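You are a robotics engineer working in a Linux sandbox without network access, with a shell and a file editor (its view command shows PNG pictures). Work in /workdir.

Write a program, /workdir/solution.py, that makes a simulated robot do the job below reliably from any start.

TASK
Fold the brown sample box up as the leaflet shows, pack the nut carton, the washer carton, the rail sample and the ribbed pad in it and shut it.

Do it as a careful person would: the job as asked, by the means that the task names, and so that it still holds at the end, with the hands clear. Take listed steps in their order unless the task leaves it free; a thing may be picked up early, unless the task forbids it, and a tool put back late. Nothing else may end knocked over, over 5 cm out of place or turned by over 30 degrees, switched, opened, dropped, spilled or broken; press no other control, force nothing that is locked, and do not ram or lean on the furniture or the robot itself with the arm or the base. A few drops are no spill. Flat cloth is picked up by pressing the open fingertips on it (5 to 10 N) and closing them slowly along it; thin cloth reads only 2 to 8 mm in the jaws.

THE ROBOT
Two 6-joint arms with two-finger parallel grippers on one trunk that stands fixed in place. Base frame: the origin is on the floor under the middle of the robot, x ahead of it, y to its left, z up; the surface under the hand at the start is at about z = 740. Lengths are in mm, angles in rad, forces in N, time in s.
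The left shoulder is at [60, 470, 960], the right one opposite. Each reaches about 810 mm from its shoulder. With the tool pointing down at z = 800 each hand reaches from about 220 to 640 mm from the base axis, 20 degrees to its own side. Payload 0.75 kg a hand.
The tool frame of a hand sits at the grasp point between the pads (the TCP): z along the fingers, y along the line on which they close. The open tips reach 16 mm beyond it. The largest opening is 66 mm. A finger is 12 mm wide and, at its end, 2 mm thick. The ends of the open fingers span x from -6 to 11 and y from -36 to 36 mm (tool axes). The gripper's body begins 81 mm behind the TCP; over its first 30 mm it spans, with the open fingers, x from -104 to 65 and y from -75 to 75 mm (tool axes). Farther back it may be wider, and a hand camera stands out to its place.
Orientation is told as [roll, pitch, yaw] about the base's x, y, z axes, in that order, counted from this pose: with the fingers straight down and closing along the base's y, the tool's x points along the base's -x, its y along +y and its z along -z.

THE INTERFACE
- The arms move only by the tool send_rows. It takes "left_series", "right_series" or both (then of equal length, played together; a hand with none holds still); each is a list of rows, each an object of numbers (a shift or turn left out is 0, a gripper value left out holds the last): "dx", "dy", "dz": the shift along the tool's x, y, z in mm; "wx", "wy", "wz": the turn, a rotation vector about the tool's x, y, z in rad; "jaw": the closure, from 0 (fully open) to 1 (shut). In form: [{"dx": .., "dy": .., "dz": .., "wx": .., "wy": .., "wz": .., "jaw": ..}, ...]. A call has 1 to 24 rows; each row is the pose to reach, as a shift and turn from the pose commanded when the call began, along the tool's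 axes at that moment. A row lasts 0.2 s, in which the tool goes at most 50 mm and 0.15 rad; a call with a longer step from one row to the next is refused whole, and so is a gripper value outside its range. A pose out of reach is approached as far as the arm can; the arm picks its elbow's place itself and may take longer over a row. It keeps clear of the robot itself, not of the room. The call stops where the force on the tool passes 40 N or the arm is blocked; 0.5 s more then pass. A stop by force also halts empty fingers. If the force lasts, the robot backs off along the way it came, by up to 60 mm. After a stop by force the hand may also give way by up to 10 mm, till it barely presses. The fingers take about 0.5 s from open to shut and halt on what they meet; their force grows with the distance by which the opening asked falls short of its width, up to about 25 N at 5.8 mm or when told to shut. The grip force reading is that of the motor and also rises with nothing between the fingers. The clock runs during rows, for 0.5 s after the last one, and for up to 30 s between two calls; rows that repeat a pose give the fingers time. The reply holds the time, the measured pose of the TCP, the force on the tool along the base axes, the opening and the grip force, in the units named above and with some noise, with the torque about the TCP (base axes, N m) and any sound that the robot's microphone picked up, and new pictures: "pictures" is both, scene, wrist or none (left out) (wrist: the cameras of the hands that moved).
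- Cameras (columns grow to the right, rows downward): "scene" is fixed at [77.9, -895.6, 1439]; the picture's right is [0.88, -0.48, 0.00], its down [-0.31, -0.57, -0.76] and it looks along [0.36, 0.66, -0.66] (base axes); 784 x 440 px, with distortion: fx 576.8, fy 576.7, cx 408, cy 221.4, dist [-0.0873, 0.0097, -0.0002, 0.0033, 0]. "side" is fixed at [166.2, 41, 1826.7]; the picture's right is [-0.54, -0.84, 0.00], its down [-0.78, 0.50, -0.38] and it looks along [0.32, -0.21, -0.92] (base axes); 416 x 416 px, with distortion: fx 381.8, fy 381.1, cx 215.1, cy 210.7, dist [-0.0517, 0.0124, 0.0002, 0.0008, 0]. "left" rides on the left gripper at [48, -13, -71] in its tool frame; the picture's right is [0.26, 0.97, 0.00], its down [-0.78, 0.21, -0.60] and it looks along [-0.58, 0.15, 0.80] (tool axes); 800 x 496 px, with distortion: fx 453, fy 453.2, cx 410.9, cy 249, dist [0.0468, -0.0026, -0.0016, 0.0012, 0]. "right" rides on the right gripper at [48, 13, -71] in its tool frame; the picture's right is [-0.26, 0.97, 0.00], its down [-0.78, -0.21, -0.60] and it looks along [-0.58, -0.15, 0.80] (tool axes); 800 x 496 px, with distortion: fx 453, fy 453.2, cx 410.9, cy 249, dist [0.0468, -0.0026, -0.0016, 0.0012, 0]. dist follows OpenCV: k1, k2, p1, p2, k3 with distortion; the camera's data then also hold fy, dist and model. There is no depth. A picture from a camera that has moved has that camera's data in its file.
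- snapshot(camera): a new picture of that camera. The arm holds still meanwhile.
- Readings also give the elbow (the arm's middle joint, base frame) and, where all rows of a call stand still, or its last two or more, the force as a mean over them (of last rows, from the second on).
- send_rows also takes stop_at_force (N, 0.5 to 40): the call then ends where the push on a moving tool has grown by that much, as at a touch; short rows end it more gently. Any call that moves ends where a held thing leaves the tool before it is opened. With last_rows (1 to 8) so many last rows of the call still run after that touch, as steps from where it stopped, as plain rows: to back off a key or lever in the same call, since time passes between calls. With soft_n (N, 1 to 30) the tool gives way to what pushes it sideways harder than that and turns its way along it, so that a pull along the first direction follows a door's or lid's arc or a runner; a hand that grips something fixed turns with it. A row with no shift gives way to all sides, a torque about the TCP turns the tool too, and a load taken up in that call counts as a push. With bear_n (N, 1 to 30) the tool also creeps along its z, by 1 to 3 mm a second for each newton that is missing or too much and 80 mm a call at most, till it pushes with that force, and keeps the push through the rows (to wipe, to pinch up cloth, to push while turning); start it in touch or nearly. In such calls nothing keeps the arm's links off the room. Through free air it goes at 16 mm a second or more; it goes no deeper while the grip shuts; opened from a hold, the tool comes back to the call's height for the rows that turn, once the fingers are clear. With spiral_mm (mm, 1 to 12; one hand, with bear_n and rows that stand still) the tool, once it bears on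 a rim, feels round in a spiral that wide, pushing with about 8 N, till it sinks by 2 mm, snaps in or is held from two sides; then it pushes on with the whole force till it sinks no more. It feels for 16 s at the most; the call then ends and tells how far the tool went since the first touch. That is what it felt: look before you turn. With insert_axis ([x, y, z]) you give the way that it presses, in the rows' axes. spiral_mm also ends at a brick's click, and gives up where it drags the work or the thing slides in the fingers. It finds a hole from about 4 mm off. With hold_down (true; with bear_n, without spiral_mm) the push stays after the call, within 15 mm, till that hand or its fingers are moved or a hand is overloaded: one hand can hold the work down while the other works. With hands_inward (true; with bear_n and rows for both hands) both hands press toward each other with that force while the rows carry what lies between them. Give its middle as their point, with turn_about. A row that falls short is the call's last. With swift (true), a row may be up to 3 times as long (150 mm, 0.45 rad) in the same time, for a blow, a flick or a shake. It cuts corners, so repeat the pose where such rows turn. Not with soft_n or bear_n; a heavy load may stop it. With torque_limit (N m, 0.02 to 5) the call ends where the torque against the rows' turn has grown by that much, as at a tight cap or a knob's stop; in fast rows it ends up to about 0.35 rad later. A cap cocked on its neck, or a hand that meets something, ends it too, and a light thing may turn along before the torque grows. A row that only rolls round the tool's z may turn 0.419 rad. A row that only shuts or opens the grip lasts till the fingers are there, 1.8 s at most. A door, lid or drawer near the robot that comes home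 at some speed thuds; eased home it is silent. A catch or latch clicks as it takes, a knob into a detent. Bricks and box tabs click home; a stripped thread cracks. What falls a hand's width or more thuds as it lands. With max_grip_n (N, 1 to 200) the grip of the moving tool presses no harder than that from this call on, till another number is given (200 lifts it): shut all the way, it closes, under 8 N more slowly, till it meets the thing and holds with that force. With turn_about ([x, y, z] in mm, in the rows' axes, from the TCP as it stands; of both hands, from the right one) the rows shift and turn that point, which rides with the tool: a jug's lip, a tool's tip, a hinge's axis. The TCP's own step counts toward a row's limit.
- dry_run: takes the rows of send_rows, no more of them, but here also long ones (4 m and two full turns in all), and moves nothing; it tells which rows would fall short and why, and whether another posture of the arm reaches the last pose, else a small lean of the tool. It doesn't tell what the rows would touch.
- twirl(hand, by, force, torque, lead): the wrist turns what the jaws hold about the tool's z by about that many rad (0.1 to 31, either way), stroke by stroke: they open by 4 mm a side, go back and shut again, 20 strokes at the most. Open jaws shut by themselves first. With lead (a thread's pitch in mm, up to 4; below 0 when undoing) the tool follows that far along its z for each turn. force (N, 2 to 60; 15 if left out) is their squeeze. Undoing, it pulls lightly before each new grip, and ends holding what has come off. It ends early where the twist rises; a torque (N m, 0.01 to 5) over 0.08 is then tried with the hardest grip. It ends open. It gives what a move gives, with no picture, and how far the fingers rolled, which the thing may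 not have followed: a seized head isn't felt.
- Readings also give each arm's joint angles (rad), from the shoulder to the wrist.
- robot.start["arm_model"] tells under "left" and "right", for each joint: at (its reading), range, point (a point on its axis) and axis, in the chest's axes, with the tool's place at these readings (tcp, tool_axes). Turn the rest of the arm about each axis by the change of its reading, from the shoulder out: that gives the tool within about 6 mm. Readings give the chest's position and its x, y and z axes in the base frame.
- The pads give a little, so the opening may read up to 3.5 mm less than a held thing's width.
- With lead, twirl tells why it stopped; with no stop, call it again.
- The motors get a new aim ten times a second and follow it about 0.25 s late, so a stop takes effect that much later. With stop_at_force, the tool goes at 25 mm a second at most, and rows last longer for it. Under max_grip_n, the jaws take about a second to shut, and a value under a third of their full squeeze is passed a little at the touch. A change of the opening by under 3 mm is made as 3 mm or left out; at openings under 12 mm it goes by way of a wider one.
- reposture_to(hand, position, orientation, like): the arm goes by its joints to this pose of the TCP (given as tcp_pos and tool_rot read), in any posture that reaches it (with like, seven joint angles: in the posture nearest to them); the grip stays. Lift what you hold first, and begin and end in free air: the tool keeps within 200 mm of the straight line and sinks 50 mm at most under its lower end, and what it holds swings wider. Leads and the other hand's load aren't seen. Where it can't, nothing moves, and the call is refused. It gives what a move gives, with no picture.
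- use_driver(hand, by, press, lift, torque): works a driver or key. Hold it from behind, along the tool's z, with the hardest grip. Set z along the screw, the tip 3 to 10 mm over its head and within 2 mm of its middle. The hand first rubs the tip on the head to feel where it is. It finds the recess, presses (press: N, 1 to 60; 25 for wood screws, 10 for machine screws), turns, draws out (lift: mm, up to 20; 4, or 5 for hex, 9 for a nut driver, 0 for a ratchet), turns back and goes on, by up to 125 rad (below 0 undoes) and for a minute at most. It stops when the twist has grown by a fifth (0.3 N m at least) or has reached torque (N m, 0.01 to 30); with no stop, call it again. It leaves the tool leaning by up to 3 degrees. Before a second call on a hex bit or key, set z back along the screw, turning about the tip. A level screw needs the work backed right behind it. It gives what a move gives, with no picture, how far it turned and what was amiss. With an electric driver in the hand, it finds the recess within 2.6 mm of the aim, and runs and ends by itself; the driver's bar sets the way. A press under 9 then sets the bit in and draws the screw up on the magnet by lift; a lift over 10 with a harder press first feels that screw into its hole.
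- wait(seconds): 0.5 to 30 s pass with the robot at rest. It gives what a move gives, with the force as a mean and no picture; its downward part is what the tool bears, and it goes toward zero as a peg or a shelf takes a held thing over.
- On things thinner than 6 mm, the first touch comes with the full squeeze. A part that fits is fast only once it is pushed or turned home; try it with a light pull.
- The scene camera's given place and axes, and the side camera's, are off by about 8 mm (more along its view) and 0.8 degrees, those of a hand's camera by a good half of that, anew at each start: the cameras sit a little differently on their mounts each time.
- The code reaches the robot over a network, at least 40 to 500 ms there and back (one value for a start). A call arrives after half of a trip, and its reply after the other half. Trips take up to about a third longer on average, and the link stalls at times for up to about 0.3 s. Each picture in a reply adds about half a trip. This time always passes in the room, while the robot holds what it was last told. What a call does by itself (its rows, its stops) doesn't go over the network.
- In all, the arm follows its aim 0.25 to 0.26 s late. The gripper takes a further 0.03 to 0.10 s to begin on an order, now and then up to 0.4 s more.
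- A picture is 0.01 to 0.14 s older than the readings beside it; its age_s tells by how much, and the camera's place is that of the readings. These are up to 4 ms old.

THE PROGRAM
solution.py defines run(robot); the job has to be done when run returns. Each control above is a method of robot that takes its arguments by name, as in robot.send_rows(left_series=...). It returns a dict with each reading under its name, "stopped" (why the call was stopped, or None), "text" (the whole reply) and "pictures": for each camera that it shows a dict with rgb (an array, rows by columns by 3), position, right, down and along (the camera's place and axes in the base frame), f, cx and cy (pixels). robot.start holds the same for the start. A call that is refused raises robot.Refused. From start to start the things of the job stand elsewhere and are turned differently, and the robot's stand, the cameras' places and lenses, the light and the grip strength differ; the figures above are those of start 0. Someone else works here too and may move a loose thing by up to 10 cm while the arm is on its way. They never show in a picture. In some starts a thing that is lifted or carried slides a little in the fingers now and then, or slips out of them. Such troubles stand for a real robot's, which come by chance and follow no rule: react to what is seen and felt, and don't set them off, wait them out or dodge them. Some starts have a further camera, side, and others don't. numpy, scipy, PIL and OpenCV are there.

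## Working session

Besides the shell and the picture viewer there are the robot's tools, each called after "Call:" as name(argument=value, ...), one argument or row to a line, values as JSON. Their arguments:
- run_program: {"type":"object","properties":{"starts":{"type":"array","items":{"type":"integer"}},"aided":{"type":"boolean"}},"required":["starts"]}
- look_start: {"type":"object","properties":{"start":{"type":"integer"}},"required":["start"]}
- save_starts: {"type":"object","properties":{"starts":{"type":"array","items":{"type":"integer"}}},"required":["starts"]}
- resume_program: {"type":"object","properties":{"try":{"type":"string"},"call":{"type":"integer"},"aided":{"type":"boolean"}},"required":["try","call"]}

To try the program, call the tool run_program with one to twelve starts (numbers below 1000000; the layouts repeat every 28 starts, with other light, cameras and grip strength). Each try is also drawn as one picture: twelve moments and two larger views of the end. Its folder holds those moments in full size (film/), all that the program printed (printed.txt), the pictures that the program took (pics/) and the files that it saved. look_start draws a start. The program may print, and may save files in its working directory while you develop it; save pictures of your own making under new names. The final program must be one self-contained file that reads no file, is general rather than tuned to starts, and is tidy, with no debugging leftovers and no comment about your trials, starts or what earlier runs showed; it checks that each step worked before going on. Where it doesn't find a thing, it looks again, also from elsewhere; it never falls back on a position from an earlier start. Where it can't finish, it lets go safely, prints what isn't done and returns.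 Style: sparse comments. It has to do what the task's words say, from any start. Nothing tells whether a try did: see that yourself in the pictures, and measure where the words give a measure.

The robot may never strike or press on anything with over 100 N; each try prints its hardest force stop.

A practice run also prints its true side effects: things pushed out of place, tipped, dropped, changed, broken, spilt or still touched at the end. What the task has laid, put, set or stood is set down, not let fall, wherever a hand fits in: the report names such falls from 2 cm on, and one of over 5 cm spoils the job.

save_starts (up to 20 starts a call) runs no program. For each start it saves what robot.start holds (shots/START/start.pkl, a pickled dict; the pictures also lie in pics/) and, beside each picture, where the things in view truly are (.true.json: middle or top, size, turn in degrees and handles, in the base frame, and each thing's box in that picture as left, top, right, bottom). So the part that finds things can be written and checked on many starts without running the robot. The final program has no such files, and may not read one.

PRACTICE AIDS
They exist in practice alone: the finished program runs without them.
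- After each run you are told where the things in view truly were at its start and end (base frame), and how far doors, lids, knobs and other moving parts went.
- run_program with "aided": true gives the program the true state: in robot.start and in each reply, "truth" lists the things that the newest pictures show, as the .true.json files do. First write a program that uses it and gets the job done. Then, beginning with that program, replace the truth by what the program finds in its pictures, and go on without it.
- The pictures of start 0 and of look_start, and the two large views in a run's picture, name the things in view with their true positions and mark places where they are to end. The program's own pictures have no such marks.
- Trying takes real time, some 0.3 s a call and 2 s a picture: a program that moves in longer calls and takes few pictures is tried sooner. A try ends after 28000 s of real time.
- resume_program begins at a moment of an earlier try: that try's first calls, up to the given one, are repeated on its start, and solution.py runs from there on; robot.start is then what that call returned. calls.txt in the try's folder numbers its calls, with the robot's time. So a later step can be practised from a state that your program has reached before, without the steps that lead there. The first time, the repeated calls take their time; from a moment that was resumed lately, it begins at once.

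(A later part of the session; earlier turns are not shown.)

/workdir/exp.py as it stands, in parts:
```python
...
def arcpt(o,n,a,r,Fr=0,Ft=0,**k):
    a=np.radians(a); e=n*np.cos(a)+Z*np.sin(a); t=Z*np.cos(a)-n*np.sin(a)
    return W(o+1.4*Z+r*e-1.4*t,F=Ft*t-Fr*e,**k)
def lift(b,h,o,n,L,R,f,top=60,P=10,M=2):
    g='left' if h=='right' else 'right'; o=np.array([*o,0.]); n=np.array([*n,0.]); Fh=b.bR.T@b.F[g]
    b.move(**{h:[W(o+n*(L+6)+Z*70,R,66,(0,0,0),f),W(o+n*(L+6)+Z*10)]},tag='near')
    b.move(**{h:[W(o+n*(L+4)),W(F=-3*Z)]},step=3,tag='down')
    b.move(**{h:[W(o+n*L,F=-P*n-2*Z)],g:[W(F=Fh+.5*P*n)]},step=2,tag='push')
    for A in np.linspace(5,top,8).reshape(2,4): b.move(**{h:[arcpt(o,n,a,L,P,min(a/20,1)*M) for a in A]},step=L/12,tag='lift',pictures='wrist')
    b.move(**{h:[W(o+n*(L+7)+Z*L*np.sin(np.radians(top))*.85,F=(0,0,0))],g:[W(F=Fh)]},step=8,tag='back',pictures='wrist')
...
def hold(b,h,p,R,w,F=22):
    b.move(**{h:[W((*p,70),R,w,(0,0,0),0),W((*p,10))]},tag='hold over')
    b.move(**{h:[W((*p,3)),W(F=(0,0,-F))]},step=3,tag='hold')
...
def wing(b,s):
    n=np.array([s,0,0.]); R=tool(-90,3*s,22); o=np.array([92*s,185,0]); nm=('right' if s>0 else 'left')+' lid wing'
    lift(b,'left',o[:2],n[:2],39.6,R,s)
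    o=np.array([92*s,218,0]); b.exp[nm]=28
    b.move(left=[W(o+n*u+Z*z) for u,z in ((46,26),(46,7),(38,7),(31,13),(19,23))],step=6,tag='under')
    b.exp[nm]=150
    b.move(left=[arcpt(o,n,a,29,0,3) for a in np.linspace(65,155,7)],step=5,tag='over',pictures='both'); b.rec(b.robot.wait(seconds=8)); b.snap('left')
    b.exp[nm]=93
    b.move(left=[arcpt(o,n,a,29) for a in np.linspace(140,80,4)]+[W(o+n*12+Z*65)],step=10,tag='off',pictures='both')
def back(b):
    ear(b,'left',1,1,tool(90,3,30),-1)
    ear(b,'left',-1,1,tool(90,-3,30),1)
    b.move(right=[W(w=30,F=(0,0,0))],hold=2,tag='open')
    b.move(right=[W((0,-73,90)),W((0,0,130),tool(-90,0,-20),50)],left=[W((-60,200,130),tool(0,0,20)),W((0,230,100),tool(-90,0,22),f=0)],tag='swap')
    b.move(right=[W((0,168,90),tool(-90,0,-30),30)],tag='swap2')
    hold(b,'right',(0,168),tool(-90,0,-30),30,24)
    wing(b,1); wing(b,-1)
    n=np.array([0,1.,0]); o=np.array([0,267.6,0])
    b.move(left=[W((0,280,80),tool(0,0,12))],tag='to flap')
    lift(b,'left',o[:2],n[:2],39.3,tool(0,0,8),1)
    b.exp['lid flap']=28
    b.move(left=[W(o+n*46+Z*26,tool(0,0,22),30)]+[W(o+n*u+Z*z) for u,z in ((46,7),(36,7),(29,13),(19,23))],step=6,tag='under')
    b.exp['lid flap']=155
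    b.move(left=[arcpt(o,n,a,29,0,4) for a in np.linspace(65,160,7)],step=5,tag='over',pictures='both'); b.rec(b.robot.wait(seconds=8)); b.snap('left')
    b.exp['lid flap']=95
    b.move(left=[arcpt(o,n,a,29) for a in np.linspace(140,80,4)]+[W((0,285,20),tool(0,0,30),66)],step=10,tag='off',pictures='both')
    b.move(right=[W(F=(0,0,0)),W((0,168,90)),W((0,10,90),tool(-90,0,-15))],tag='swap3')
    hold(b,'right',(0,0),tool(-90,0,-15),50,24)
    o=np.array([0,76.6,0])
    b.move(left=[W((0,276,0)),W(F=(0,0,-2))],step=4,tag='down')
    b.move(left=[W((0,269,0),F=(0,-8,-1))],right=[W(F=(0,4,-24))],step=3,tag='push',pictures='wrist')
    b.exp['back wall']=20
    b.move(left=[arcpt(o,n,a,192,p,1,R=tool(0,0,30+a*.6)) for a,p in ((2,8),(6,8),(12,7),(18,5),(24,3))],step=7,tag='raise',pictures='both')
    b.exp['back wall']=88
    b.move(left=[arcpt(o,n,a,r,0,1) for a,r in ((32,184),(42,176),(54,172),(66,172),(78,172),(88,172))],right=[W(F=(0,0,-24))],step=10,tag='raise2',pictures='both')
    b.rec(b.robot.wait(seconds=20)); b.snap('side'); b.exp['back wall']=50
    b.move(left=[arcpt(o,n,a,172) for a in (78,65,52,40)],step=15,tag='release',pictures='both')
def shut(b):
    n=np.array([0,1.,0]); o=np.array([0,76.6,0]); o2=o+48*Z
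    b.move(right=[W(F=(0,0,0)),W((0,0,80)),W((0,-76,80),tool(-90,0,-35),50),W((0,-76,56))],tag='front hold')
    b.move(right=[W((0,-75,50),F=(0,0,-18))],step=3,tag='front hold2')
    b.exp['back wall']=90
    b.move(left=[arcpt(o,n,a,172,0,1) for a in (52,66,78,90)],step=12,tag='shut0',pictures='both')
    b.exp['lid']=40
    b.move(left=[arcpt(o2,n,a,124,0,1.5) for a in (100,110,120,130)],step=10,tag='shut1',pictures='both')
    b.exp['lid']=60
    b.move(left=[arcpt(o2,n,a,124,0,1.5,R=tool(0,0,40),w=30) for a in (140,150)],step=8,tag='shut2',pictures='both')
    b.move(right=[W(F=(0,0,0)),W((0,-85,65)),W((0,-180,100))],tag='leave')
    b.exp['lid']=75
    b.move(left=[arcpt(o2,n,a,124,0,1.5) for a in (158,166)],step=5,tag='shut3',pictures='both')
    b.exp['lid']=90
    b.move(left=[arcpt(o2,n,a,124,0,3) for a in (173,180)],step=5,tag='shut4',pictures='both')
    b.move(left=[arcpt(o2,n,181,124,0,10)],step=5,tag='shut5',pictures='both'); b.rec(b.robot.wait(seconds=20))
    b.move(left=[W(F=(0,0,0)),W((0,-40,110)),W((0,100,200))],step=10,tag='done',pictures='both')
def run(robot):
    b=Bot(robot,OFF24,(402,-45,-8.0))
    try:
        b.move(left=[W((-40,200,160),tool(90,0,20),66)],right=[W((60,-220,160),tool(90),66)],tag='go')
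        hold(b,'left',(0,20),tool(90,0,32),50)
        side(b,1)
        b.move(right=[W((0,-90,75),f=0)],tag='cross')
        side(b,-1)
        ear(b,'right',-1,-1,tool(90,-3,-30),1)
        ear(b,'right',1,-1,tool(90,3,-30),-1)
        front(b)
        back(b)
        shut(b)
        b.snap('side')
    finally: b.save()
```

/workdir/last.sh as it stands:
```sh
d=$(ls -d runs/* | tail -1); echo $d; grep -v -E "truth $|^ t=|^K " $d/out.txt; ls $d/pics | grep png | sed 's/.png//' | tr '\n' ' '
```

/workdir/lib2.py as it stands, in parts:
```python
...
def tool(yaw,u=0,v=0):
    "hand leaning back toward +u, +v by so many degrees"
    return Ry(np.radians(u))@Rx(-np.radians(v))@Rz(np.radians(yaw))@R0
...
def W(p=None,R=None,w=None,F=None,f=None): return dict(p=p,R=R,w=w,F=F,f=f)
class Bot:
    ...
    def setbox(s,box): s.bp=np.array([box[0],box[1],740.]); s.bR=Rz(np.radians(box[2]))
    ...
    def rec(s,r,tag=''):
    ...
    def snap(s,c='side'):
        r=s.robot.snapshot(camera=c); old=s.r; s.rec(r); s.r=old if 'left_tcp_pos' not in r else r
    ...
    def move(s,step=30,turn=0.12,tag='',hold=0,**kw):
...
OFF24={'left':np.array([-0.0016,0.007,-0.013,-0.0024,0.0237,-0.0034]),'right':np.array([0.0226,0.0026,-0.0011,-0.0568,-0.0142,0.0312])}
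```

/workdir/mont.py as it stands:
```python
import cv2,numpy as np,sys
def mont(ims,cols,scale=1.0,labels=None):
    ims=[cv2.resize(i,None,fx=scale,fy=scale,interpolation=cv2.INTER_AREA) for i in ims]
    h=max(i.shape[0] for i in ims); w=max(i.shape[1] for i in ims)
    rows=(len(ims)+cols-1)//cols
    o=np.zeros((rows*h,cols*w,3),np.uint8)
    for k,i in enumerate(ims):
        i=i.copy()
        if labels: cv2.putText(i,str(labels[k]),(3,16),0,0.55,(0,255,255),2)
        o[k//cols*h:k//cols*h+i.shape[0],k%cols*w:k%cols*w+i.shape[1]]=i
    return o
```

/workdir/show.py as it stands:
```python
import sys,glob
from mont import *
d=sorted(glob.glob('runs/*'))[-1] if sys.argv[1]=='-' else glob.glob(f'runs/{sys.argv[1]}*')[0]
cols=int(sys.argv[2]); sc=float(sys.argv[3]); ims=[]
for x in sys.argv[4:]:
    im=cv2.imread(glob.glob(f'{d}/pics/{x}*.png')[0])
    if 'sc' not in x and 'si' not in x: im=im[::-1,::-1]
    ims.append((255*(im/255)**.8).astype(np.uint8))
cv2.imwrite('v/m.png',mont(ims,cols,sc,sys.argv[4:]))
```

```bash
cd /workdir; python3 - <<'E'
s=open('exp.py').read()
s=s.replace("W((0,0,130),tool(-90,0,-20),50)],left=[W((-60,200,130),tool(0,0,20)),W((0,230,100),tool(-90,0,22),f=0)],tag='swap')","W((0,0,130),tool(90,0,-20),50)],left=[W((-60,200,130),tool(0,0,20)),W((100,250,100),tool(-90,0,22),f=0)],tag='swap')")
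s=s.replace("W((0,168,90),tool(-90,0,-30),30)],tag='swap2'","W((0,152,90),tool(90,0,-37),40)],tag='swap2'")
s=s.replace("hold(b,'right',(0,168),tool(-90,0,-30),30,24)","hold(b,'right',(0,152),tool(90,0,-37),40,24)")
s=s.replace("W((0,168,90)),W((0,10,90),tool(-90,0,-15))","W((0,152,90)),W((0,10,90),tool(90,0,-15))").replace("hold(b,'right',(0,0),tool(-90,0,-15),50,24)","hold(b,'right',(0,0),tool(90,0,-15),50,24)")
s=s.replace("W((0,-76,80),tool(-90,0,-35),50)","W((0,-76,80),tool(90,0,-35),50)")
open('exp.py','w').write(s)
E
cat lib2.py exp.py > solution.py; python3 fake.py 24 2>&1 | sed -n '/^swap/,$p'
```

```text
swap3 r:rail/right back ear=5 r:rail/left back ear=5
push l:finger+/lid flap=1 l:finger+/lid=1
raise l:finger+/lid flap=1 l:rail/lid flap=11
raise2 r:mount/lid=-1 l:finger+/lid=-0 r:mount/lid flap=7 LR:finger+/mount=10
release l:finger-/lid flap=-2
front hold2 r:finger-/wall top=0 r:finger+/wall top=0 r:finger+/front wall=1 r:finger-/front wall=1 r:finger+/inner wall=4 r:finger-/inner wall=4
shut0 l:finger+/lid=-0
shut1 LR:finger-/mount=-4 l:finger+/lid=1
shut2 LR:finger-/mount=-1 l:finger+/lid=0 LR:rail/mount=12
leave LR:finger-/mount=9 LR:rail/mount=12
shut3 l:finger+/lid=-1
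shut4 l:finger+/lid=-0
shut5 l:finger+/lid=-1
```

```bash
cd /workdir; python3 - <<'E'
s=open('exp.py').read()
s=s.replace("W((0,152,90)),W((0,10,90),tool(90,0,-15))","W((0,152,100)),W((0,0,130),tool(90,0,-15)),W((0,-10,130),tool(-90,0,-15))").replace("hold(b,'right',(0,0),tool(90,0,-15),50,24)","hold(b,'right',(0,-5),tool(-90,0,-15),50,24)")
s=s.replace("W((0,-76,80),tool(90,0,-35),50)","W((0,-76,80),tool(-90,0,-35),50)")
open('exp.py','w').write(s)
E
cat lib2.py exp.py > solution.py; python3 fake.py 24 2>&1 | sed -n '/^grip2/,$p'
```

```text
grip2 LR:stalk/rail=22 l:low mount=25
ear45 l:finger-/right back ear=-1
ear90 l:finger-/right back ear=-1
ear l:finger-/right back ear=-1
ear45 l:finger+/left back ear=-1
ear90 l:finger+/left back ear=-1
ear l:finger+/left back ear=-1
hold over r:rail/right back ear=9 r:rail/left back ear=9
hold r:finger+/lid=-0 r:finger-/lid=-0 r:rail/right back ear=5 r:rail/left back ear=5
near r:rail/right back ear=5 r:rail/left back ear=5 LR:rail/mount=11
down l:finger-/lid=0 l:finger+/right lid wing=4 r:rail/right back ear=5 r:rail/left back ear=5 LR:mount/rail=19 LR:rail/mount=20
push l:finger+/right lid wing=-0 l:finger-/lid=0 r:rail/right back ear=5 r:rail/left back ear=5 LR:mount/rail=19
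lift r:rail/right back ear=5 r:rail/left back ear=5 LR:rail/mount=13 LR:mount/rail=20
lift r:rail/right back ear=5 r:rail/left back ear=5 LR:rail/mount=8 LR:finger-/mount=18
back r:rail/right back ear=5 r:rail/left back ear=5 LR:rail/mount=9 LR:finger-/mount=19
under r:rail/right back ear=5 r:rail/left back ear=5 LR:rail/mount=14
over LR:mount/mount=-6 l:finger+/right lid wing=-1 r:rail/right back ear=5 r:rail/left back ear=5 LR:bracket/mount=14
off LR:mount/mount=-1 r:rail/right back ear=5 r:rail/left back ear=5 LR:bracket/mount=14
near r:rail/right back ear=5 r:rail/left back ear=5 LR:mount/mount=6 LR:rail/mount=11 LR:finger+/mount=13 LR:bracket/mount=16 LR:finger-/mount=19
down l:finger+/lid=0 l:finger-/left lid wing=4 r:rail/right back ear=5 r:rail/left back ear=5 LR:mount/rail=19 LR:rail/mount=20
push l:finger-/left lid wing=-0 l:finger+/lid=0 r:rail/right back ear=5 r:rail/left back ear=5 LR:mount/rail=19
lift r:rail/right back ear=5 r:rail/left back ear=5 LR:rail/mount=13 LR:mount/rail=20
lift r:rail/right back ear=5 r:rail/left back ear=5 LR:rail/mount=8 LR:finger+/mount=18
back r:rail/right back ear=5 r:rail/left back ear=5 LR:rail/mount=9 LR:finger+/mount=19
under r:rail/right back ear=5 r:rail/left back ear=5 LR:rail/mount=14
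over LR:mount/mount=-6 l:finger-/left lid wing=-1 r:rail/right back ear=5 r:rail/left back ear=5 LR:bracket/mount=14
off LR:mount/mount=-1 r:rail/right back ear=5 r:rail/left back ear=5 LR:bracket/mount=14
to flap r:rail/right back ear=5 r:rail/left back ear=5 LR:mount/mount=13
near r:rail/right back ear=5 r:rail/left back ear=5
down l:finger+/lid flap=4 r:rail/right back ear=5 r:rail/left back ear=5
push l:finger+/lid flap=0 r:rail/right back ear=5 r:rail/left back ear=5
lift r:rail/right back ear=5 r:rail/left back ear=5
lift r:rail/right back ear=5 r:rail/left back ear=5 LR:rail/mount=11
back r:rail/right back ear=5 r:rail/left back ear=5 LR:rail/mount=16
under r:rail/right back ear=5 r:rail/left back ear=5
over l:finger+/lid flap=-1 r:rail/right back ear=5 r:rail/left back ear=5 LR:rail/mount=15
off r:rail/right back ear=5 r:rail/left back ear=5 LR:rail/mount=15
swap3 r:rail/right back ear=5 r:rail/left back ear=5
push l:finger+/lid flap=1 l:finger+/lid=1
raise l:finger+/lid flap=1 l:rail/lid flap=11
raise2 l:finger+/lid=-0
release l:finger-/lid flap=-2
front hold2 r:finger-/wall top=0 r:finger+/wall top=0 r:finger+/front wall=1 r:finger-/front wall=1 r:finger+/inner wall=4 r:finger-/inner wall=4
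shut0 l:finger+/lid=-0
shut1 l:finger+/lid=1
shut2 l:finger+/lid=0 LR:finger-/stalk=17
leave LR:finger-/stalk=17
shut3 l:finger+/lid=-1
shut4 l:finger+/lid=-0
shut5 l:finger+/lid=-1
```

```bash
cd /workdir; python3 - <<'E'
s=open('exp.py').read()
s=s.replace("R=tool(-90,3*s,22); o=np.array([92*s,185,0])","R=tool(90,3*s,24); o=np.array([92*s,195,0])").replace("lift(b,'left',o[:2],n[:2],39.6,R,s)","lift(b,'left',o[:2],n[:2],39.6,R,-s)")
s=s.replace("W((-60,200,130),tool(0,0,20)),W((100,250,100),tool(-90,0,22),f=0)","W((-60,200,130)),W((100,250,100),tool(90,0,22),f=0)")
s=s.replace("tool(90,0,-37),40","tool(90,0,-36),40").replace("(0,152","(0,154")
open('exp.py','w').write(s)
E
cat lib2.py exp.py > solution.py; python3 fake.py 24 over 2>&1 | sed -n '/^grip2/,$p' | sed 's/r:rail.[a-z]* back ear=[0-9]*//g'
```

```text
grip2 LR:stalk/rail=22 l:low mount=25
ear45 l:finger-/right back ear=-1
ear90 l:finger-/right back ear=-1
ear l:finger-/right back ear=-1
ear45 l:finger+/left back ear=-1
ear90 l:finger+/left back ear=-1
ear l:finger+/left back ear=-1
hold over  
hold r:finger+/lid=-0 r:finger-/lid=-0  
near   LR:rail/mount=19
down l:finger+/lid=0 l:finger-/right lid wing=4  
push l:finger-/right lid wing=-0 l:finger+/lid=0  
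lift  
lift  
back  
under  
over l:finger-/right lid wing=-1   LR:stalk/mount=20
off  
near   LR:stalk/mount=8 LR:rail/mount=19 LR:finger-/mount=21
down l:finger-/lid=0 l:finger+/left lid wing=4  
push l:finger+/left lid wing=-0 l:finger-/lid=0  
lift  
lift  
back  
under  
over l:finger+/left lid wing=-1   LR:stalk/mount=14
off   LR:stalk/mount=14
to flap   LR:finger-/mount=10 LR:rail/mount=15
near   LR:rail/mount=19
down l:finger+/lid flap=4  
push l:finger+/lid flap=0  
lift   LR:rail/mount=20
lift   LR:rail/mount=8
back   LR:rail/mount=13
under  
over l:finger+/lid flap=-1   LR:rail/mount=11
off   LR:rail/mount=12
swap3  
push l:finger+/lid flap=1 l:finger+/lid=1
raise l:finger+/lid flap=1 l:rail/lid flap=11
raise2 l:finger+/lid=-0
release l:finger-/lid flap=-2
front hold2 r:finger-/wall top=0 r:finger+/wall top=0 r:finger+/front wall=1 r:finger-/front wall=1 r:finger+/inner wall=4 r:finger-/inner wall=4
shut0 l:finger+/lid=-0
shut1 l:finger+/lid=1
shut2 l:finger+/lid=0 LR:finger-/stalk=17
leave LR:finger-/stalk=17
shut3 l:finger+/lid=-1
shut4 l:finger+/lid=-0
shut5 l:finger+/lid=-1
```

Call:
run_program(
  starts=[24],
  aided=true,
)

```text
start 24: the program ran to its end; ended at 526 s after 150 calls; force stops 0; side effects: none; picture: runs/037_start24/film.png
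truly, at the start (base frame, mm): brown sample box middle [402.0, -45.0, 741.0], turned -8.0 degrees; nut carton middle [432.0, 356.0, 749.0], turned 172.0 degrees; brown sample box inside top [402.0, -43.0, 743.0], turned -8.0 degrees; washer carton middle [293.0, 285.0, 749.0], turned -59.0 degrees; rail sample middle [441.0, -330.0, 750.0], turned -111.0 degrees; ribbed pad middle [659.0, -319.0, 749.0], turned 154.0 degrees; brown sample box left front ear middle [268.0, -130.0, 741.0], turned to -0.0 degrees (shut 90.0, open 0.0); brown sample box front wall middle [388.0, -145.0, 741.0], turned to -0.0 degrees (shut 90.0, open 0.0); brown sample box wall top middle [384.0, -172.0, 741.0], turned to -0.0 degrees (shut 90.0, open 0.0); brown sample box inner wall middle [381.0, -198.0, 741.0], turned to 0.0 degrees (shut 90.0, open 0.0); brown sample box left side middle [282.0, -28.0, 741.0], turned to 0.0 degrees (shut 90.0, open 0.0); brown sample box left back ear middle [296.0, 71.0, 741.0], turned to 0.0 degrees (shut 90.0, open 0.0); brown sample box right front ear middle [507.0, -162.0, 741.0], turned to -0.0 degrees (shut 90.0, open 0.0); brown sample box left lid wing middle [319.0, 168.0, 741.0], turned to 0.0 degrees (shut 90.0, open 0.0); brown sample box right side middle [521.0, -61.0, 741.0], turned to 0.0 degrees (shut 90.0, open 0.0); brown sample box back wall middle [415.0, 55.0, 741.0], turned to -0.0 degrees (shut 90.0, open 0.0)
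truly, at the end (base frame, mm): brown sample box middle [405.0, -41.0, 742.0], turned -8.0 degrees; nut carton middle [432.0, 356.0, 749.0], turned 172.0 degrees; brown sample box inside top [405.0, -40.0, 743.0], turned -8.0 degrees; washer carton middle [293.0, 285.0, 749.0], turned -59.0 degrees; rail sample middle [441.0, -330.0, 750.0], turned -111.0 degrees; ribbed pad middle [659.0, -319.0, 749.0], turned 154.0 degrees; brown sample box wall top middle [395.0, -114.0, 790.0], turned to 80.1 degrees (shut 90.0, open 0.0); brown sample box front wall middle [395.0, -117.0, 766.0], turned to 89.5 degrees (shut 90.0, open 0.0); brown sample box inner wall middle [396.0, -110.0, 767.0], turned to 99.0 degrees (shut 90.0, open 0.0); brown sample box right front ear middle [462.0, -123.0, 766.0], turned to 89.6 degrees (shut 90.0, open 0.0); brown sample box right back ear middle [485.0, 22.0, 766.0], turned to 88.4 degrees (shut 90.0, open 0.0); brown sample box left back ear middle [345.0, 37.0, 766.0], turned to 99.1 degrees (shut 90.0, open 0.0); brown sample box back wall middle [419.0, 59.0, 742.0], turned to -0.0 degrees (shut 90.0, open 0.0); brown sample box lid middle [432.0, 150.0, 762.0], turned to 16.5 degrees (shut 90.0, open 0.0); brown sample box right lid wing middle [523.0, 135.0, 780.0], turned to 89.5 degrees (shut 90.0, open 0.0); brown sample box lid flap middle [440.0, 210.0, 800.0], turned to 98.0 degrees (shut 90.0, open 0.0)
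truly, parts that move: brown sample box left front ear turns from 90 (shut) to 0 (open) degrees: -0 at the start, -27.9 to 153.7 on the way, 89.6 at the end; brown sample box front wall turns from 90 (shut) to 0 (open) degrees: -0 at the start, -0 to 90.7 on the way, 89.5 at the end; brown sample box wall top turns from 90 (shut) to 0 (open) degrees: -0 at the start, -0 to 98.6 on the way, 80.1 at the end; brown sample box inner wall turns from 90 (shut) to 0 (open) degrees: 0 at the start, 0 to 110.6 on the way, 99 at the end; brown sample box left side turns from 90 (shut) to 0 (open) degrees: 0 at the start, 0 to 146.5 on the way, 89 at the end; brown sample box left back ear turns from 90 (shut) to 0 (open) degrees: 0 at the start, -27.9 to 166.2 on the way, 99.1 at the end; brown sample box right front ear turns from 90 (shut) to 0 (open) degrees: -0 at the start, -24.9 to 144.5 on the way, 89.6 at the end; brown sample box left lid wing turns from 90 (shut) to 0 (open) degrees: 0 at the start, 0 to 23.2 on the way, 5.8 at the end
```

```bash
cd /workdir; sh last.sh | sed -n '/^grip2 t=/,$p' | grep -v ^000 | cut -c1-220 | sed -n '30,140p'
```

```text
      truth box [404.0, -41.0, 742.0] -8.0 tilt 0
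near t=319.1 l at [135.9 194.8   9.2] lag [-1.7 -0.3 -0.6] 0.6deg F [-3.  1.  4.] w 66.0
down t=320.9 l at [135.9 195.   -0.1] lag [ 0.5  0.1 -0.2] 0.6deg F [-5.  2. 10.] w 65.6
push t=322.4 l at [132.  195.2   2.1] lag [0.4 0.3 2. ] 0.4deg F [28. -5. -6.] w 66.0
push t=322.4 r at [  0.1 155.5   4.3] lag [0.1 1.5 1.3] 1.1deg F [-7.  1. 24.] w 40.8
      truth right lid wing=3
lift t=324.8 l at [126.3 196.9  19.6] lag [-1.1  2.   0.6] 0.4deg F [24. -3. -4.] w 66.0
      truth box [405.0, -41.0, 742.0] -7.0 tilt 0, right lid wing=29
lift t=327.4 l at [111.6 196.9  35. ] lag [-1.4  2.2  0. ] 0.8deg F [19. -4.  2.] w 66.0
      truth right lid wing=61
back t=329.2 l at [137.2 194.5  28.3] lag [-1.4 -0.3 -0.7] 0.5deg F [-14.   5.   3.] w 66.0
back t=329.2 r at [ -1.5 155.4   4.5] lag [-1.5  1.4  1.5] 1.2deg F [-6. -7. 23.] w 39.6
      truth right lid wing=29
under t=333.2 l at [113.1 218.1  23.5] lag [ 2.1 -0.1  0.4] 0.6deg F [17. -6. -6.] w 66.0
      truth right lid wing=57
over t=336.8 l at [ 66.3 217.5  16.7] lag [ 0.  -0.3  1.5] 0.7deg F [ 9. -1.  1.] w 66.0
      truth right lid wing=151
off t=349.3 l at [102.8 216.5  64.2] lag [-1.2 -1.5 -0.7] 0.5deg F [ 1. -1. -7.] w 66.0
      truth right lid wing=90
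near t=352.4 l at [-137.5  194.7   10.4] lag [ 0.1 -0.2  0.8] 0.6deg F [2. 0. 4.] w 66.0
down t=354.2 l at [-134.6  194.    -0.2] lag [ 1.  -1.3  0.2] 1.0deg F [-4.  2.  7.] w 66.0
push t=355.8 l at [-131.3  195.7   -0.2] lag [ 0.2  1.1 -0.1] 0.8deg F [-19.   3.   7.] w 66.0
push t=355.8 r at [ -1.8 155.4   4.4] lag [-1.8  1.4  1.3] 1.2deg F [ 7.  4. 23.] w 38.8
      truth box [404.0, -41.0, 742.0] -8.0 tilt 0
lift t=358.1 l at [-127.6  195.9   16.6] lag [-0.2  1.2 -2.1] 0.8deg F [-10.  -2.  -9.] w 66.0
      truth left lid wing=23
lift t=360.7 l at [-100.3  205.9   35.5] lag [12.6 11.4  1.8] 2.4deg F [-1. -0. -6.] w 66.0
      truth left lid wing=6
back t=362.5 l at [-137.4  194.7   32.9] lag [ 1.2 -0.2  4.1] 0.9deg F [ 8. -3. -6.] w 66.0
back t=362.5 r at [ -1.1 155.1   4.4] lag [-1.1  1.1  1.3] 1.2deg F [-3. -5. 25.] w 39.4
under t=366.8 l at [-110.6  216.6   26.2] lag [ 0.4 -1.3  3.6] 0.8deg F [ 0. -0. -6.] w 66.0
over t=370.3 l at [-64.6 219.7  14.5] lag [ 1.7  1.7 -0.1] 0.5deg F [-6.  3.  4.] w 66.0
off t=382.8 l at [-103.6  217.8   68. ] lag [ 0.4 -0.2  3.4] 0.8deg F [ 7. -3. -6.] w 66.0
to flap t=386.7 l at [ -1.1 281.   78.9] lag [-1.   1.  -0.9] 0.4deg F [-9.  4.  1.] w 66.0
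near t=388.3 l at [ -1.2 311.9  10. ] lag [-1.2 -0.9  0.4] 0.7deg F [1. 0. 3.] w 66.0
down t=390.2 l at [ -2.1 312.3  -0. ] lag [-1.7  1.4  0.2] 0.8deg F [-8.  5. 10.] w 66.0
push t=391.7 l at [ -1.7 311.6  -0.2] lag [-0.2  4.8  0.5] 2.8deg F [-10.  20.  10.] w 66.0
push t=391.7 r at [ -0.6 155.1   3.9] lag [-0.6  1.1  0.9] 1.2deg F [ 2. -4. 28.] w 40.0
lift t=394.1 l at [ -2.  308.8  15. ] lag [-0.4  6.2 -3. ] 3.2deg F [ 0. 15. -6.] w 66.0
      truth lid flap=22
lift t=396.7 l at [ -6.  266.1  41.6] lag [ -6.1 -22.1   8.4] 2.7deg F [-2.  2. -2.] w 66.0
      truth lid flap=41
back t=398.5 l at [  0.7 311.2  31. ] lag [ 0.6 -2.6  2.7] 1.0deg F [ 9. -3. -4.] w 66.0
back t=398.5 r at [ -0.9 155.1   4.1] lag [-0.9  1.1  1.1] 1.3deg F [-2. -1. 24.] w 39.6
      truth lid flap=39
under t=402.5 l at [ -0.1 288.7  22.1] lag [-0.   2.2 -0.9] 0.3deg F [ 1.  2. -9.] w 29.8
      truth lid flap=58
over t=406.1 l at [ -0.4 242.3  11.5] lag [-0.3  1.7 -1.1] 0.8deg F [-7.  5.  6.] w 29.6
      truth lid flap=164
      truth lid flap=165
off t=418.4 l at [ -0.7 283.3  19.4] lag [-0.8 -1.6 -0.4] 0.5deg F [ 1. -1.  2.] w 66.0
      truth lid flap=98
      truth box [404.0, -41.0, 741.0] -8.0 tilt 0
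swap3 t=429.3 r at [ -0.5 -11.  130.4] lag [-0.5 -1.   0.4] 0.2deg F [ 4.  6. -4.] w 39.8
hold over t=431.1 r at [-0.1 -5.8  9.7] lag [-0.1 -0.8 -0.3] 0.1deg F [1. 3. 3.] w 49.6
hold t=434.0 r at [-0.5 -5.8  3. ] lag [-0.5 -0.8 -0. ] 0.5deg F [-5. -4. 22.] w 49.6
      truth box [405.0, -41.0, 741.0] -8.0 tilt 0
down t=436.2 l at [  0.3 275.7   0.7] lag [ 0.4 -0.2  1. ] 0.5deg F [-5.  3.  8.] w 66.0
push t=437.6 l at [  1.4 272.6   0.6] lag [2.3 3.9 1.2] 2.0deg F [-7. 16.  6.] w 66.0
push t=437.6 r at [-0.4 -5.9  2.9] lag [-0.4 -0.9 -0.1] 0.4deg F [ 4. -1. 28.] w 49.4
raise t=442.0 l at [  0.1 253.6  80.5] lag [0.1 1.3 2.6] 0.9deg F [ 6.  4. -4.] w 66.0
      truth lid=15
raise2 t=447.5 l at [ -4.2  81.9 173.5] lag [-4.1 -2.   0.5] 0.6deg F [-9.  7.  0.] w 66.0
raise2 t=447.5 r at [-0.2 -6.4  3.1] lag [-0.2 -1.4  0. ] 0.5deg F [-3. -4. 24.] w 49.6
      truth lid=16
release t=471.9 l at [ -1.2 209.7 110.7] lag [-1.2  0.6 -0. ] 0.4deg F [ 1. -1.  4.] w 66.0
front hold t=476.1 r at [ -2.1 -76.8  56.6] lag [-2.1 -0.8  0.7] 0.4deg F [1. 1. 4.] w 49.6
front hold2 t=478.0 r at [ -5.8 -86.   32.3] lag [ -5.8 -11.  -17.9] 3.3deg F [-2. -1.  4.] w 49.6
shut0 t=481.4 l at [ -4.4  75.4 173.2] lag [-4.4 -2.5 -0.1] 0.4deg F [-9.  5.  0.] w 66.0
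shut1 t=485.0 l at [ -4.5  -3.2 142.7] lag [-4.4 -1.1 -2.6] 0.2deg F [-11.   8.   1.] w 66.0
shut2 t=487.6 l at [ -2.7 -29.1 109.6] lag [-2.7  0.8 -3. ] 0.3deg F [-10.  10.   2.] w 30.4
leave t=490.9 r at [   1.  -178.9  104.3] lag [1.  1.1 4.3] 0.9deg F [ 6.  4. -5.] w 49.6
shut3 t=493.2 l at [ -0.9 -41.3  76.8] lag [-0.8  1.9 -3.9] 0.5deg F [-11.  10.   4.] w 30.4
shut4 t=495.9 l at [ -0.8 -43.1  44. ] lag [-1.   4.  -6.8] 1.0deg F [-10.   7.   3.] w 30.4
shut5 t=497.5 l at [ -0.9 -39.5  32.3] lag [ -1.3   7.4 -16.7] 2.5deg F [-1.  0.  3.] w 30.4
      truth box [405.0, -41.0, 742.0] -8.0 tilt 0
done t=525.6 l at [ -0.9 102.1 199.9] lag [-1.   1.9  0.1] 0.3deg F [12. -8. -2.] w 30.4
```

View /workdir/runs/037_start24/film.png

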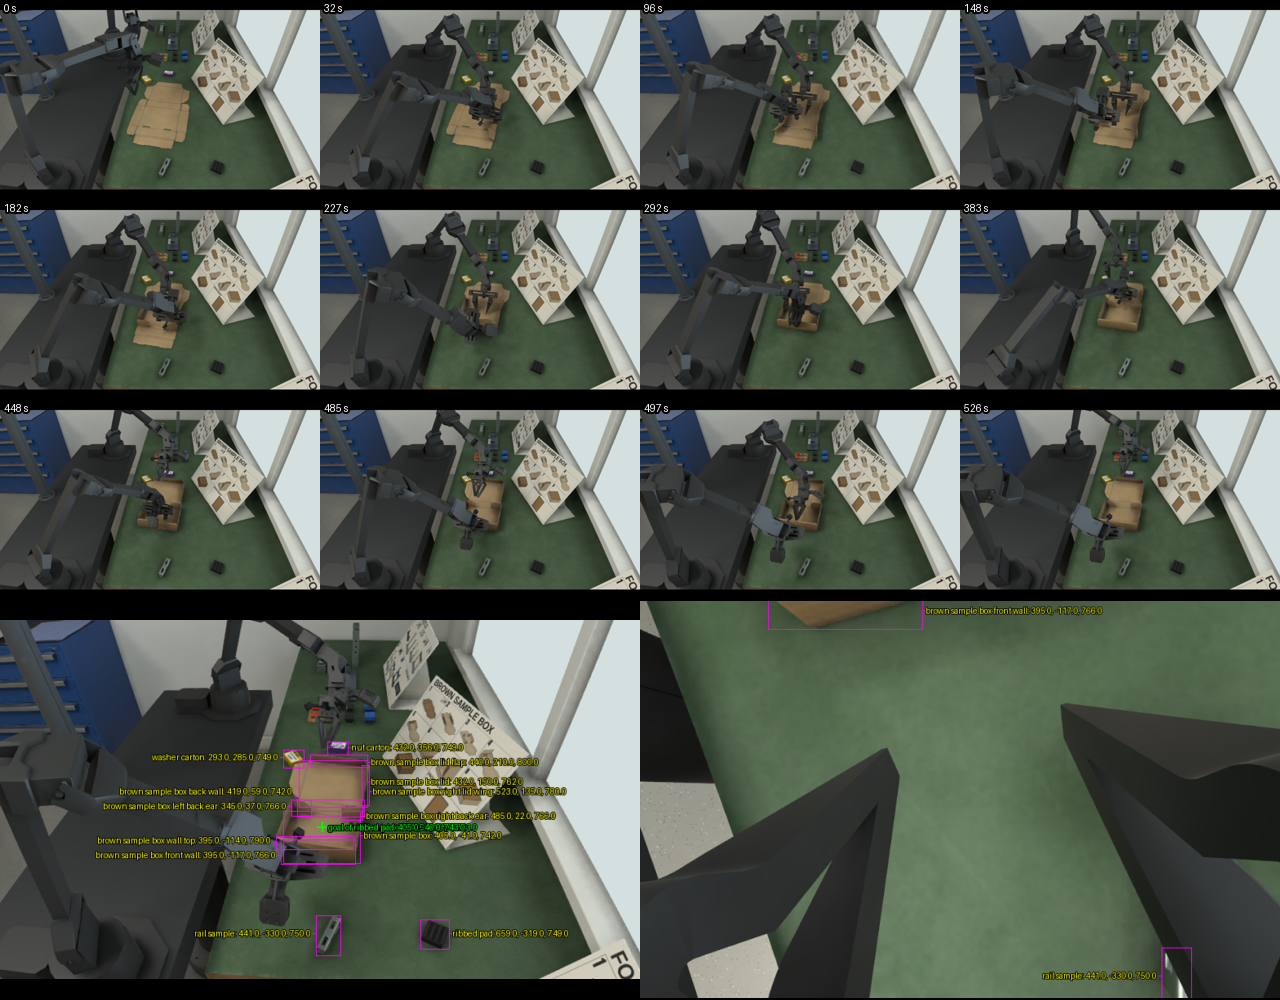

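```bash
cd /workdir; ls runs/037_start24/pics | grep png | sed 's/.png//' | tr '\n' ' '; echo; sed -n '95,150p' runs/037_start24/calls.txt | cut -c1-100
```

```text
000_left 000_right 000_scene 000_side 009_left 009_right 011_left 011_right 012_left 012_right 015_left 015_right 015_scene 016_left 016_right 016_scene 017_left 017_right 021_right 022_left 022_right 022_scene 028_left 028_right 029_left 029_right 031_left 031_right 034_left 034_right 034_scene 035_left 035_right 039_right 040_left 040_right 040_scene 042_left 042_right 043_left 043_right 045_left 045_right 045_scene 048_right 049_left 049_right 049_scene 051_left 051_right 051_scene 052_left 052_right 052_scene 054_left 054_right 055_left 055_right 056_left 056_right 056_scene 059_right 060_left 060_right 060_scene 062_left 062_right 062_scene 063_left 063_right 063_scene 067_left 067_right 069_left 069_right 070_left 070_right 070_scene 071_left 071_right 072_left 072_right 072_scene 073_left 073_right 073_scene 075_left 075_right 075_scene 076_left 076_right 076_scene 077_left 077_right 078_left 078_right 079_left 079_right 080_left 080_right 081_left 081_right 082_left 082_right 083_left 083_right 083_scene 085_left 085_right 086_left 086_right 086_scene 087_left 087_right 087_scene 088_left 088_right 088_scene 090_left 090_right 091_left 091_right 092_left 092_right 092_scene 094_left 095_left 095_right 095_scene 097_left 097_right 098_left 098_right 099_left 099_right 099_scene 101_left 102_left 102_right 102_scene 112_left 112_right 113_left 113_right 114_left 114_right 116_left 116_right 116_scene 118_left 119_left 119_right 119_scene 123_left 123_right 124_left 124_right 125_left 125_right 127_left 127_right 127_scene 129_left 130_left 130_right 130_scene 135_left 135_right 136_left 136_right 137_left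 137_right 139_left 139_right 139_scene 141_left 142_left 142_right 142_scene 148_left 148_right 149_left 149_right 149_scene 150_left 150_right 150_scene 152_side 153_left 153_right 153_scene 156_left 156_right 156_scene 157_left 157_right 157_scene 158_left 158_right 158_scene 160_left 160_scene 161_left 161_scene 162_left 162_scene 166_left 166_scene 167_side 
95 322.4 s send_rows
96 324.8 s send_rows
97 327.4 s send_rows
98 329.2 s send_rows
99 333.2 s send_rows
100 336.8 s send_rows
101 346.0 s wait
102 346.2 s snapshot
103 349.3 s send_rows
104 352.4 s send_rows
105 354.2 s send_rows
106 355.8 s send_rows
107 358.1 s send_rows
108 360.7 s send_rows
109 362.5 s send_rows
110 366.8 s send_rows
111 370.3 s send_rows
112 379.4 s wait
113 379.7 s snapshot
114 382.8 s send_rows
115 386.7 s send_rows
116 388.3 s send_rows
117 390.2 s send_rows
118 391.7 s send_rows
119 394.1 s send_rows
120 396.7 s send_rows
121 398.5 s send_rows
122 402.5 s send_rows
123 406.1 s send_rows
124 415.2 s wait
125 415.4 s snapshot
126 418.4 s send_rows
127 424.4 s send_rows
128 429.3 s send_rows
129 431.1 s send_rows
130 434.0 s send_rows
131 436.2 s send_rows
132 437.6 s send_rows
133 442.0 s send_rows
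134 447.5 s send_rows
135 468.6 s wait
136 468.9 s snapshot
137 471.9 s send_rows
138 476.1 s send_rows
139 478.0 s send_rows
140 481.4 s send_rows
141 485.0 s send_rows
142 487.6 s send_rows
143 490.9 s send_rows
144 493.2 s send_rows
145 495.9 s send_rows
146 497.5 s send_rows
147 518.5 s wait
148 524.1 s send_rows
149 525.6 s send_rows
150 526.1 s snapshot
```

```bash
cd /workdir; python3 show.py 037 3 0.6 112_left 123_left 124_left 123_right 135_left 136_left 148_left 149_left 167_side
```

```text
(no output)
```

View /workdir/v/m.png

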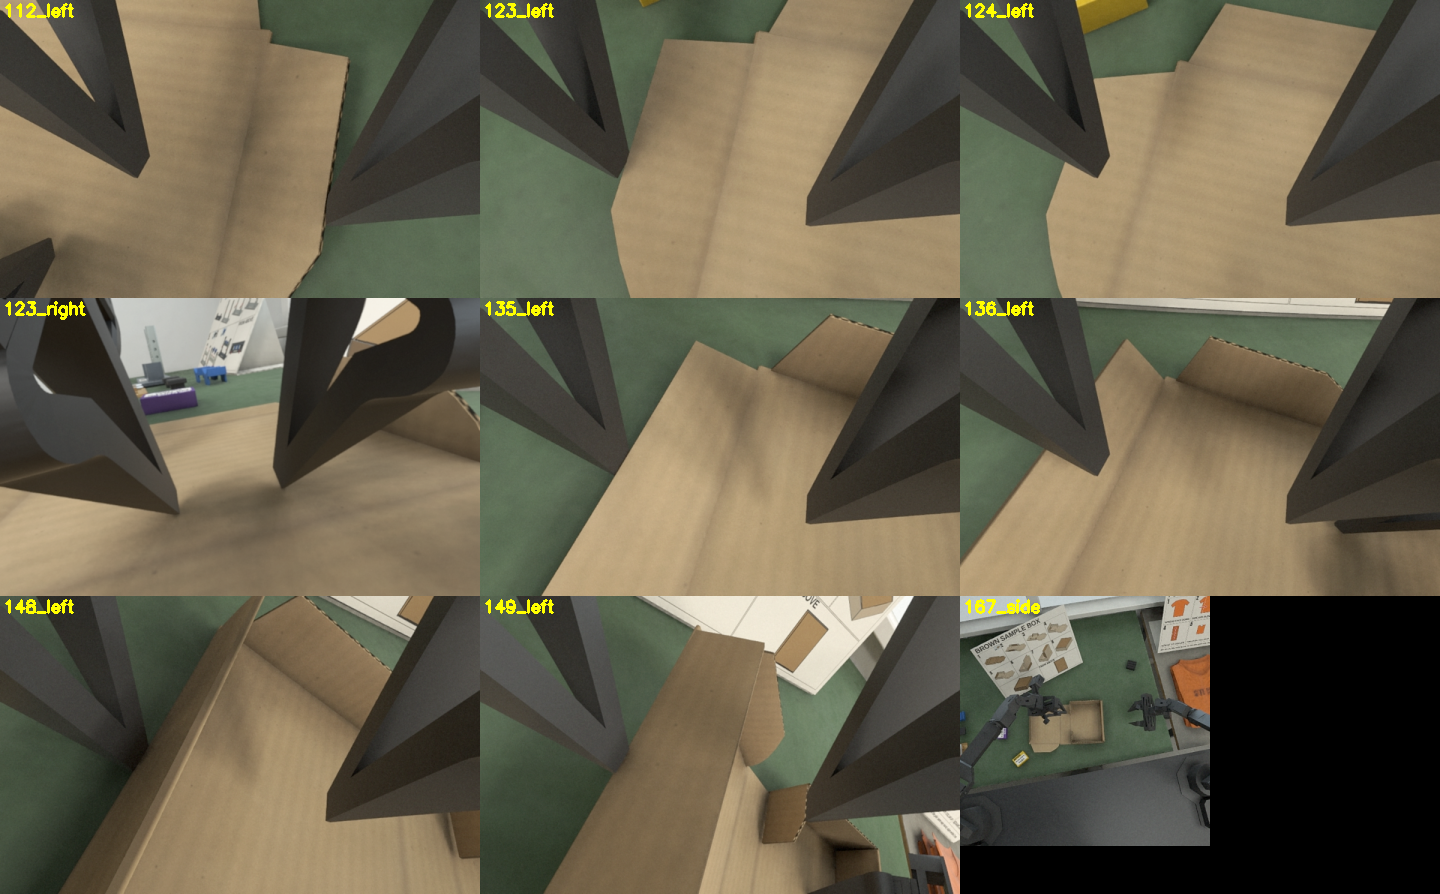

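```bash
cd /workdir; cat >> lib2.py <<'E'
class Replay:
    def __init__(s,robot,d,n):
        s.robot=robot; s.L=pickle.load(open(f'/workdir/runs/{d}/log.pkl','rb'))[:n]; s.start=pickle.load(open(f"/workdir/shots/{int(d.split('start')[1])}/start.pkl",'rb'))
    def __getattr__(s,n):
        return lambda **k: dict(s.L.pop(0)) if s.L else getattr(s.robot,n)(**k)
E
python3 - <<'E'
s=open('/workdir/exp.py').read()
i=s.index("    b.move(right=[W(F=(0,0,0)),W((0,154,100))"); j=s.index("def shut(b):")
s=s[:i]+'''def back2(b):
    b.move(left=[W((0,290,80)),W((-100,250,100),tool(90,0,22),f=0)],tag='again')
    wing(b,-1)
    b.move(left=[W((0,300,90),tool(0,0,30),f=1)],tag='to lid')
    b.move(right=[W(F=(0,0,0)),W((0,154,100)),W((0,0,130),tool(90,0,-15)),W((0,-10,130),tool(-90,0,-15))],tag='swap3')
    hold(b,'right',(0,-5),tool(-90,0,-15),50,24)
    n=np.array([0,1.,0]); o=np.array([0,124.5,0])
    b.move(left=[W((0,280,10)),W((0,276,0)),W(F=(0,0,-2))],step=8,tag='down')
    b.move(left=[W((0,269,0),F=(0,-8,-1))],right=[W(F=(0,4,-24))],step=3,tag='push',pictures='wrist')
    b.exp['lid']=25
    b.move(left=[arcpt(o,n,a,144,p,1,R=tool(0,0,30+a*.5)) for a,p in ((2,8),(8,8),(16,7),(24,6),(32,5))],step=7,tag='raise',pictures='both')
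    b.exp['lid']=12
    b.move(left=[W((0,285,50),F=(0,0,0)),W((0,285,5),tool(0,0,55),20),W((0,250,5))],right=[W(F=(0,0,-24))],step=8,tag='under',pictures='both')
    o=np.array([0,76.6,0])
    for aa,lid in ((10,15),(25,20),(40,28),(55,36),(70,45),(80,50),(90,55)):
        b.exp.update({'back wall':aa,'lid':lid}); a=np.radians(aa)
        b.move(left=[arcpt(o+48*(n*np.cos(a)+Z*np.sin(a)),n,aa+lid,max(125-aa*.6,80),0,1,R=tool(0,0,55))],step=10,tag=f'raise{aa}',pictures='both')
    b.snap('side')
'''+s[j:]
s=s.replace("        back(b)\n        shut(b)\n","        back(b)\n        back2(b)\n")
s=s.replace("    b=Bot(robot,OFF24","    if type(robot).__name__!='Fake': robot=Replay(robot,'037_start24',126)\n    b=Bot(robot,OFF24")
open('/workdir/exp.py','w').write(s)
E
cat lib2.py exp.py > solution.py; python3 fake.py 24 raise90 raise40 2>&1 | sed -n '/^again/,$p' | sed 's/r:rail.[a-z]* back ear=[0-9]*//g'
```

```text
again  
near   LR:rail/mount=19
down l:finger-/lid=0  
push l:finger-/lid=0  
lift  
lift  
back  
under  
over l:finger+/left lid wing=-1   LR:stalk/mount=14
off   LR:stalk/mount=14
to lid  
swap3  
push l:finger+/lid flap=1 l:finger+/lid=1
raise l:finger+/lid flap=0
under l:finger-/lid=-1 l:finger-/lid flap=-1 l:low rail=1
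raise10 l:finger+/lid=-3 l:finger+/lid flap=-2 l:finger-/lid flap=-1 l:low rail=10
raise25 l:finger-/lid flap=-1 l:finger+/lid=-1
raise40 l:finger-/lid=-2 l:finger-/lid flap=-2 l:finger+/lid=-0
raise55 l:finger-/lid=-1 l:finger+/lid=0
raise70 l:finger-/lid=-1 l:finger+/lid=1 r:wrist/lid flap=9
raise80 r:wrist/lid flap=-5 LR:finger-/stalk=-2 r:stalk/lid=-1 l:finger+/lid=1 r:rail/lid flap=2 l:finger-/lid=3 r:wrist/lid=3
raise90 r:rail/lid flap=-8 r:wrist/lid flap=-7 r:wrist/lid=-7 LR:finger+/stalk=-6 LR:finger-/stalk=-6 r:stalk/lid=-1 r:rail/lid=-0
```

```bash
cd /workdir; python3 - <<'E'
s=open('/workdir/exp.py').read()
i=s.index("def back2(b):"); j=s.index("def shut(b):")
s=s[:i]+'''def lidpt(b,a,c,r=118,F=1):
    b.exp.update({'back wall':a,'lid':c}); n=np.array([0,1.,0]); d=lambda x:n*np.cos(np.radians(x))+Z*np.sin(np.radians(x)); o=n*76.6+48*d(a)
    w=arcpt(o,n,a+c,143 if a+c<45 else r,0,F)
    if a+c<45: w['p']=w['p']-(143-r)*d(45)
    return w
def back2(b):
    b.setbox((404.5,-41,-8))
    b.move(left=[W((0,290,80)),W((-100,250,100),tool(90,0,22),f=0)],tag='again')
    wing(b,-1)
    b.move(left=[W((0,300,90),tool(0,0,30),f=1)],tag='to lid')
    b.move(right=[W(F=(0,0,0)),W((0,154,100)),W((0,0,130),tool(90,0,-15)),W((0,-73,100),tool(0,0,-10),30),W((0,-73,60))],tag='swap3')
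    b.move(right=[W((0,-73,25)),W(w=0)],step=10,hold=3,tag='pinch')
    b.move(right=[W(F=(0,0,-10))],tag='pinch2')
    n=np.array([0,1.,0]); o=np.array([0,124.5,0])
    b.move(left=[W((0,280,10)),W((0,276,0)),W(F=(0,0,-2))],step=8,tag='down')
    b.move(left=[W((0,269,0),F=(0,-8,-1))],right=[W(F=(0,4,-10))],step=3,tag='push',pictures='wrist')
    b.exp['lid']=25
    b.move(left=[arcpt(o,n,a,144,p,1,R=tool(0,0,30+a*.5)) for a,p in ((2,8),(8,8),(16,7),(24,6),(32,5))],step=7,tag='raise',pictures='both')
    b.exp['lid']=12
    b.move(left=[W((0,270,65),F=(0,0,0)),W((0,280,30),tool(0,0,45)),W((0,270,5)),W((0,248,8))],right=[W(F=(0,0,-10))],step=8,tag='under',pictures='both')
    for a,c in ((15,18),(30,25),(45,34),(60,45),(68,51),(75,57),(82,62),(88,67),(90,75),(90,83),(90,90)):
        if a==75: b.move(right=[W(F=(0,0,0),w=30)],hold=2); b.move(right=[W((0,-80,55)),W((0,-180,100),tool(0,0,-20))],tag='leave',pictures='both')
        b.move(left=[lidpt(b,a,c)],step=8,tag=f'raise{a}_{c}',pictures='both')
    b.move(left=[lidpt(b,90,91,F=10)],step=8,tag='press',pictures='both'); b.rec(b.robot.wait(seconds=10))
    b.move(left=[W(F=(0,0,0)),W((0,-40,110)),W((0,100,200))],step=10,tag='done',pictures='both')
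    b.snap('side')
'''+s[j:]
open('/workdir/exp.py','w').write(s)
E
cat lib2.py exp.py > solution.py; python3 fake.py 24 raise68_51 under 2>&1 | sed -n '/^to lid/,$p' | sed 's/r:rail.[a-z]* back ear=[0-9]*//g'
```

```text
to lid  
swap3  
pinch r:finger+/wall top=-5 r:finger+/inner wall=-4 r:finger-/front wall=-1 r:finger+/front wall=-0 r:finger-/inner wall=2 r:finger-/wall top=2
pinch2 r:finger+/wall top=-5 r:finger+/inner wall=-4 r:finger-/front wall=-1 r:finger+/front wall=-0 r:finger-/inner wall=2 r:finger-/wall top=2
push l:finger+/lid flap=1 l:finger+/lid=1
raise l:finger+/lid flap=0
under l:finger+/lid=4
raise15_18 l:finger+/lid=1 l:finger+/lid flap=2
raise30_25 l:finger+/lid=-0
raise45_34 l:finger+/lid=-0
raise60_45 l:finger+/lid=0
raise68_51 l:finger+/lid=0 r:rail/lid flap=9
 r:rail/lid flap=9
leave r:rail/lid flap=10 LR:finger-/rail=19
raise75_57 l:finger+/lid=1
raise82_62 l:finger+/lid=1
raise88_67 l:finger+/lid=1
raise90_75 l:finger+/lid=1
raise90_83 l:finger+/lid=0
raise90_90 l:finger+/lid=-0
press l:finger+/lid=-0
```

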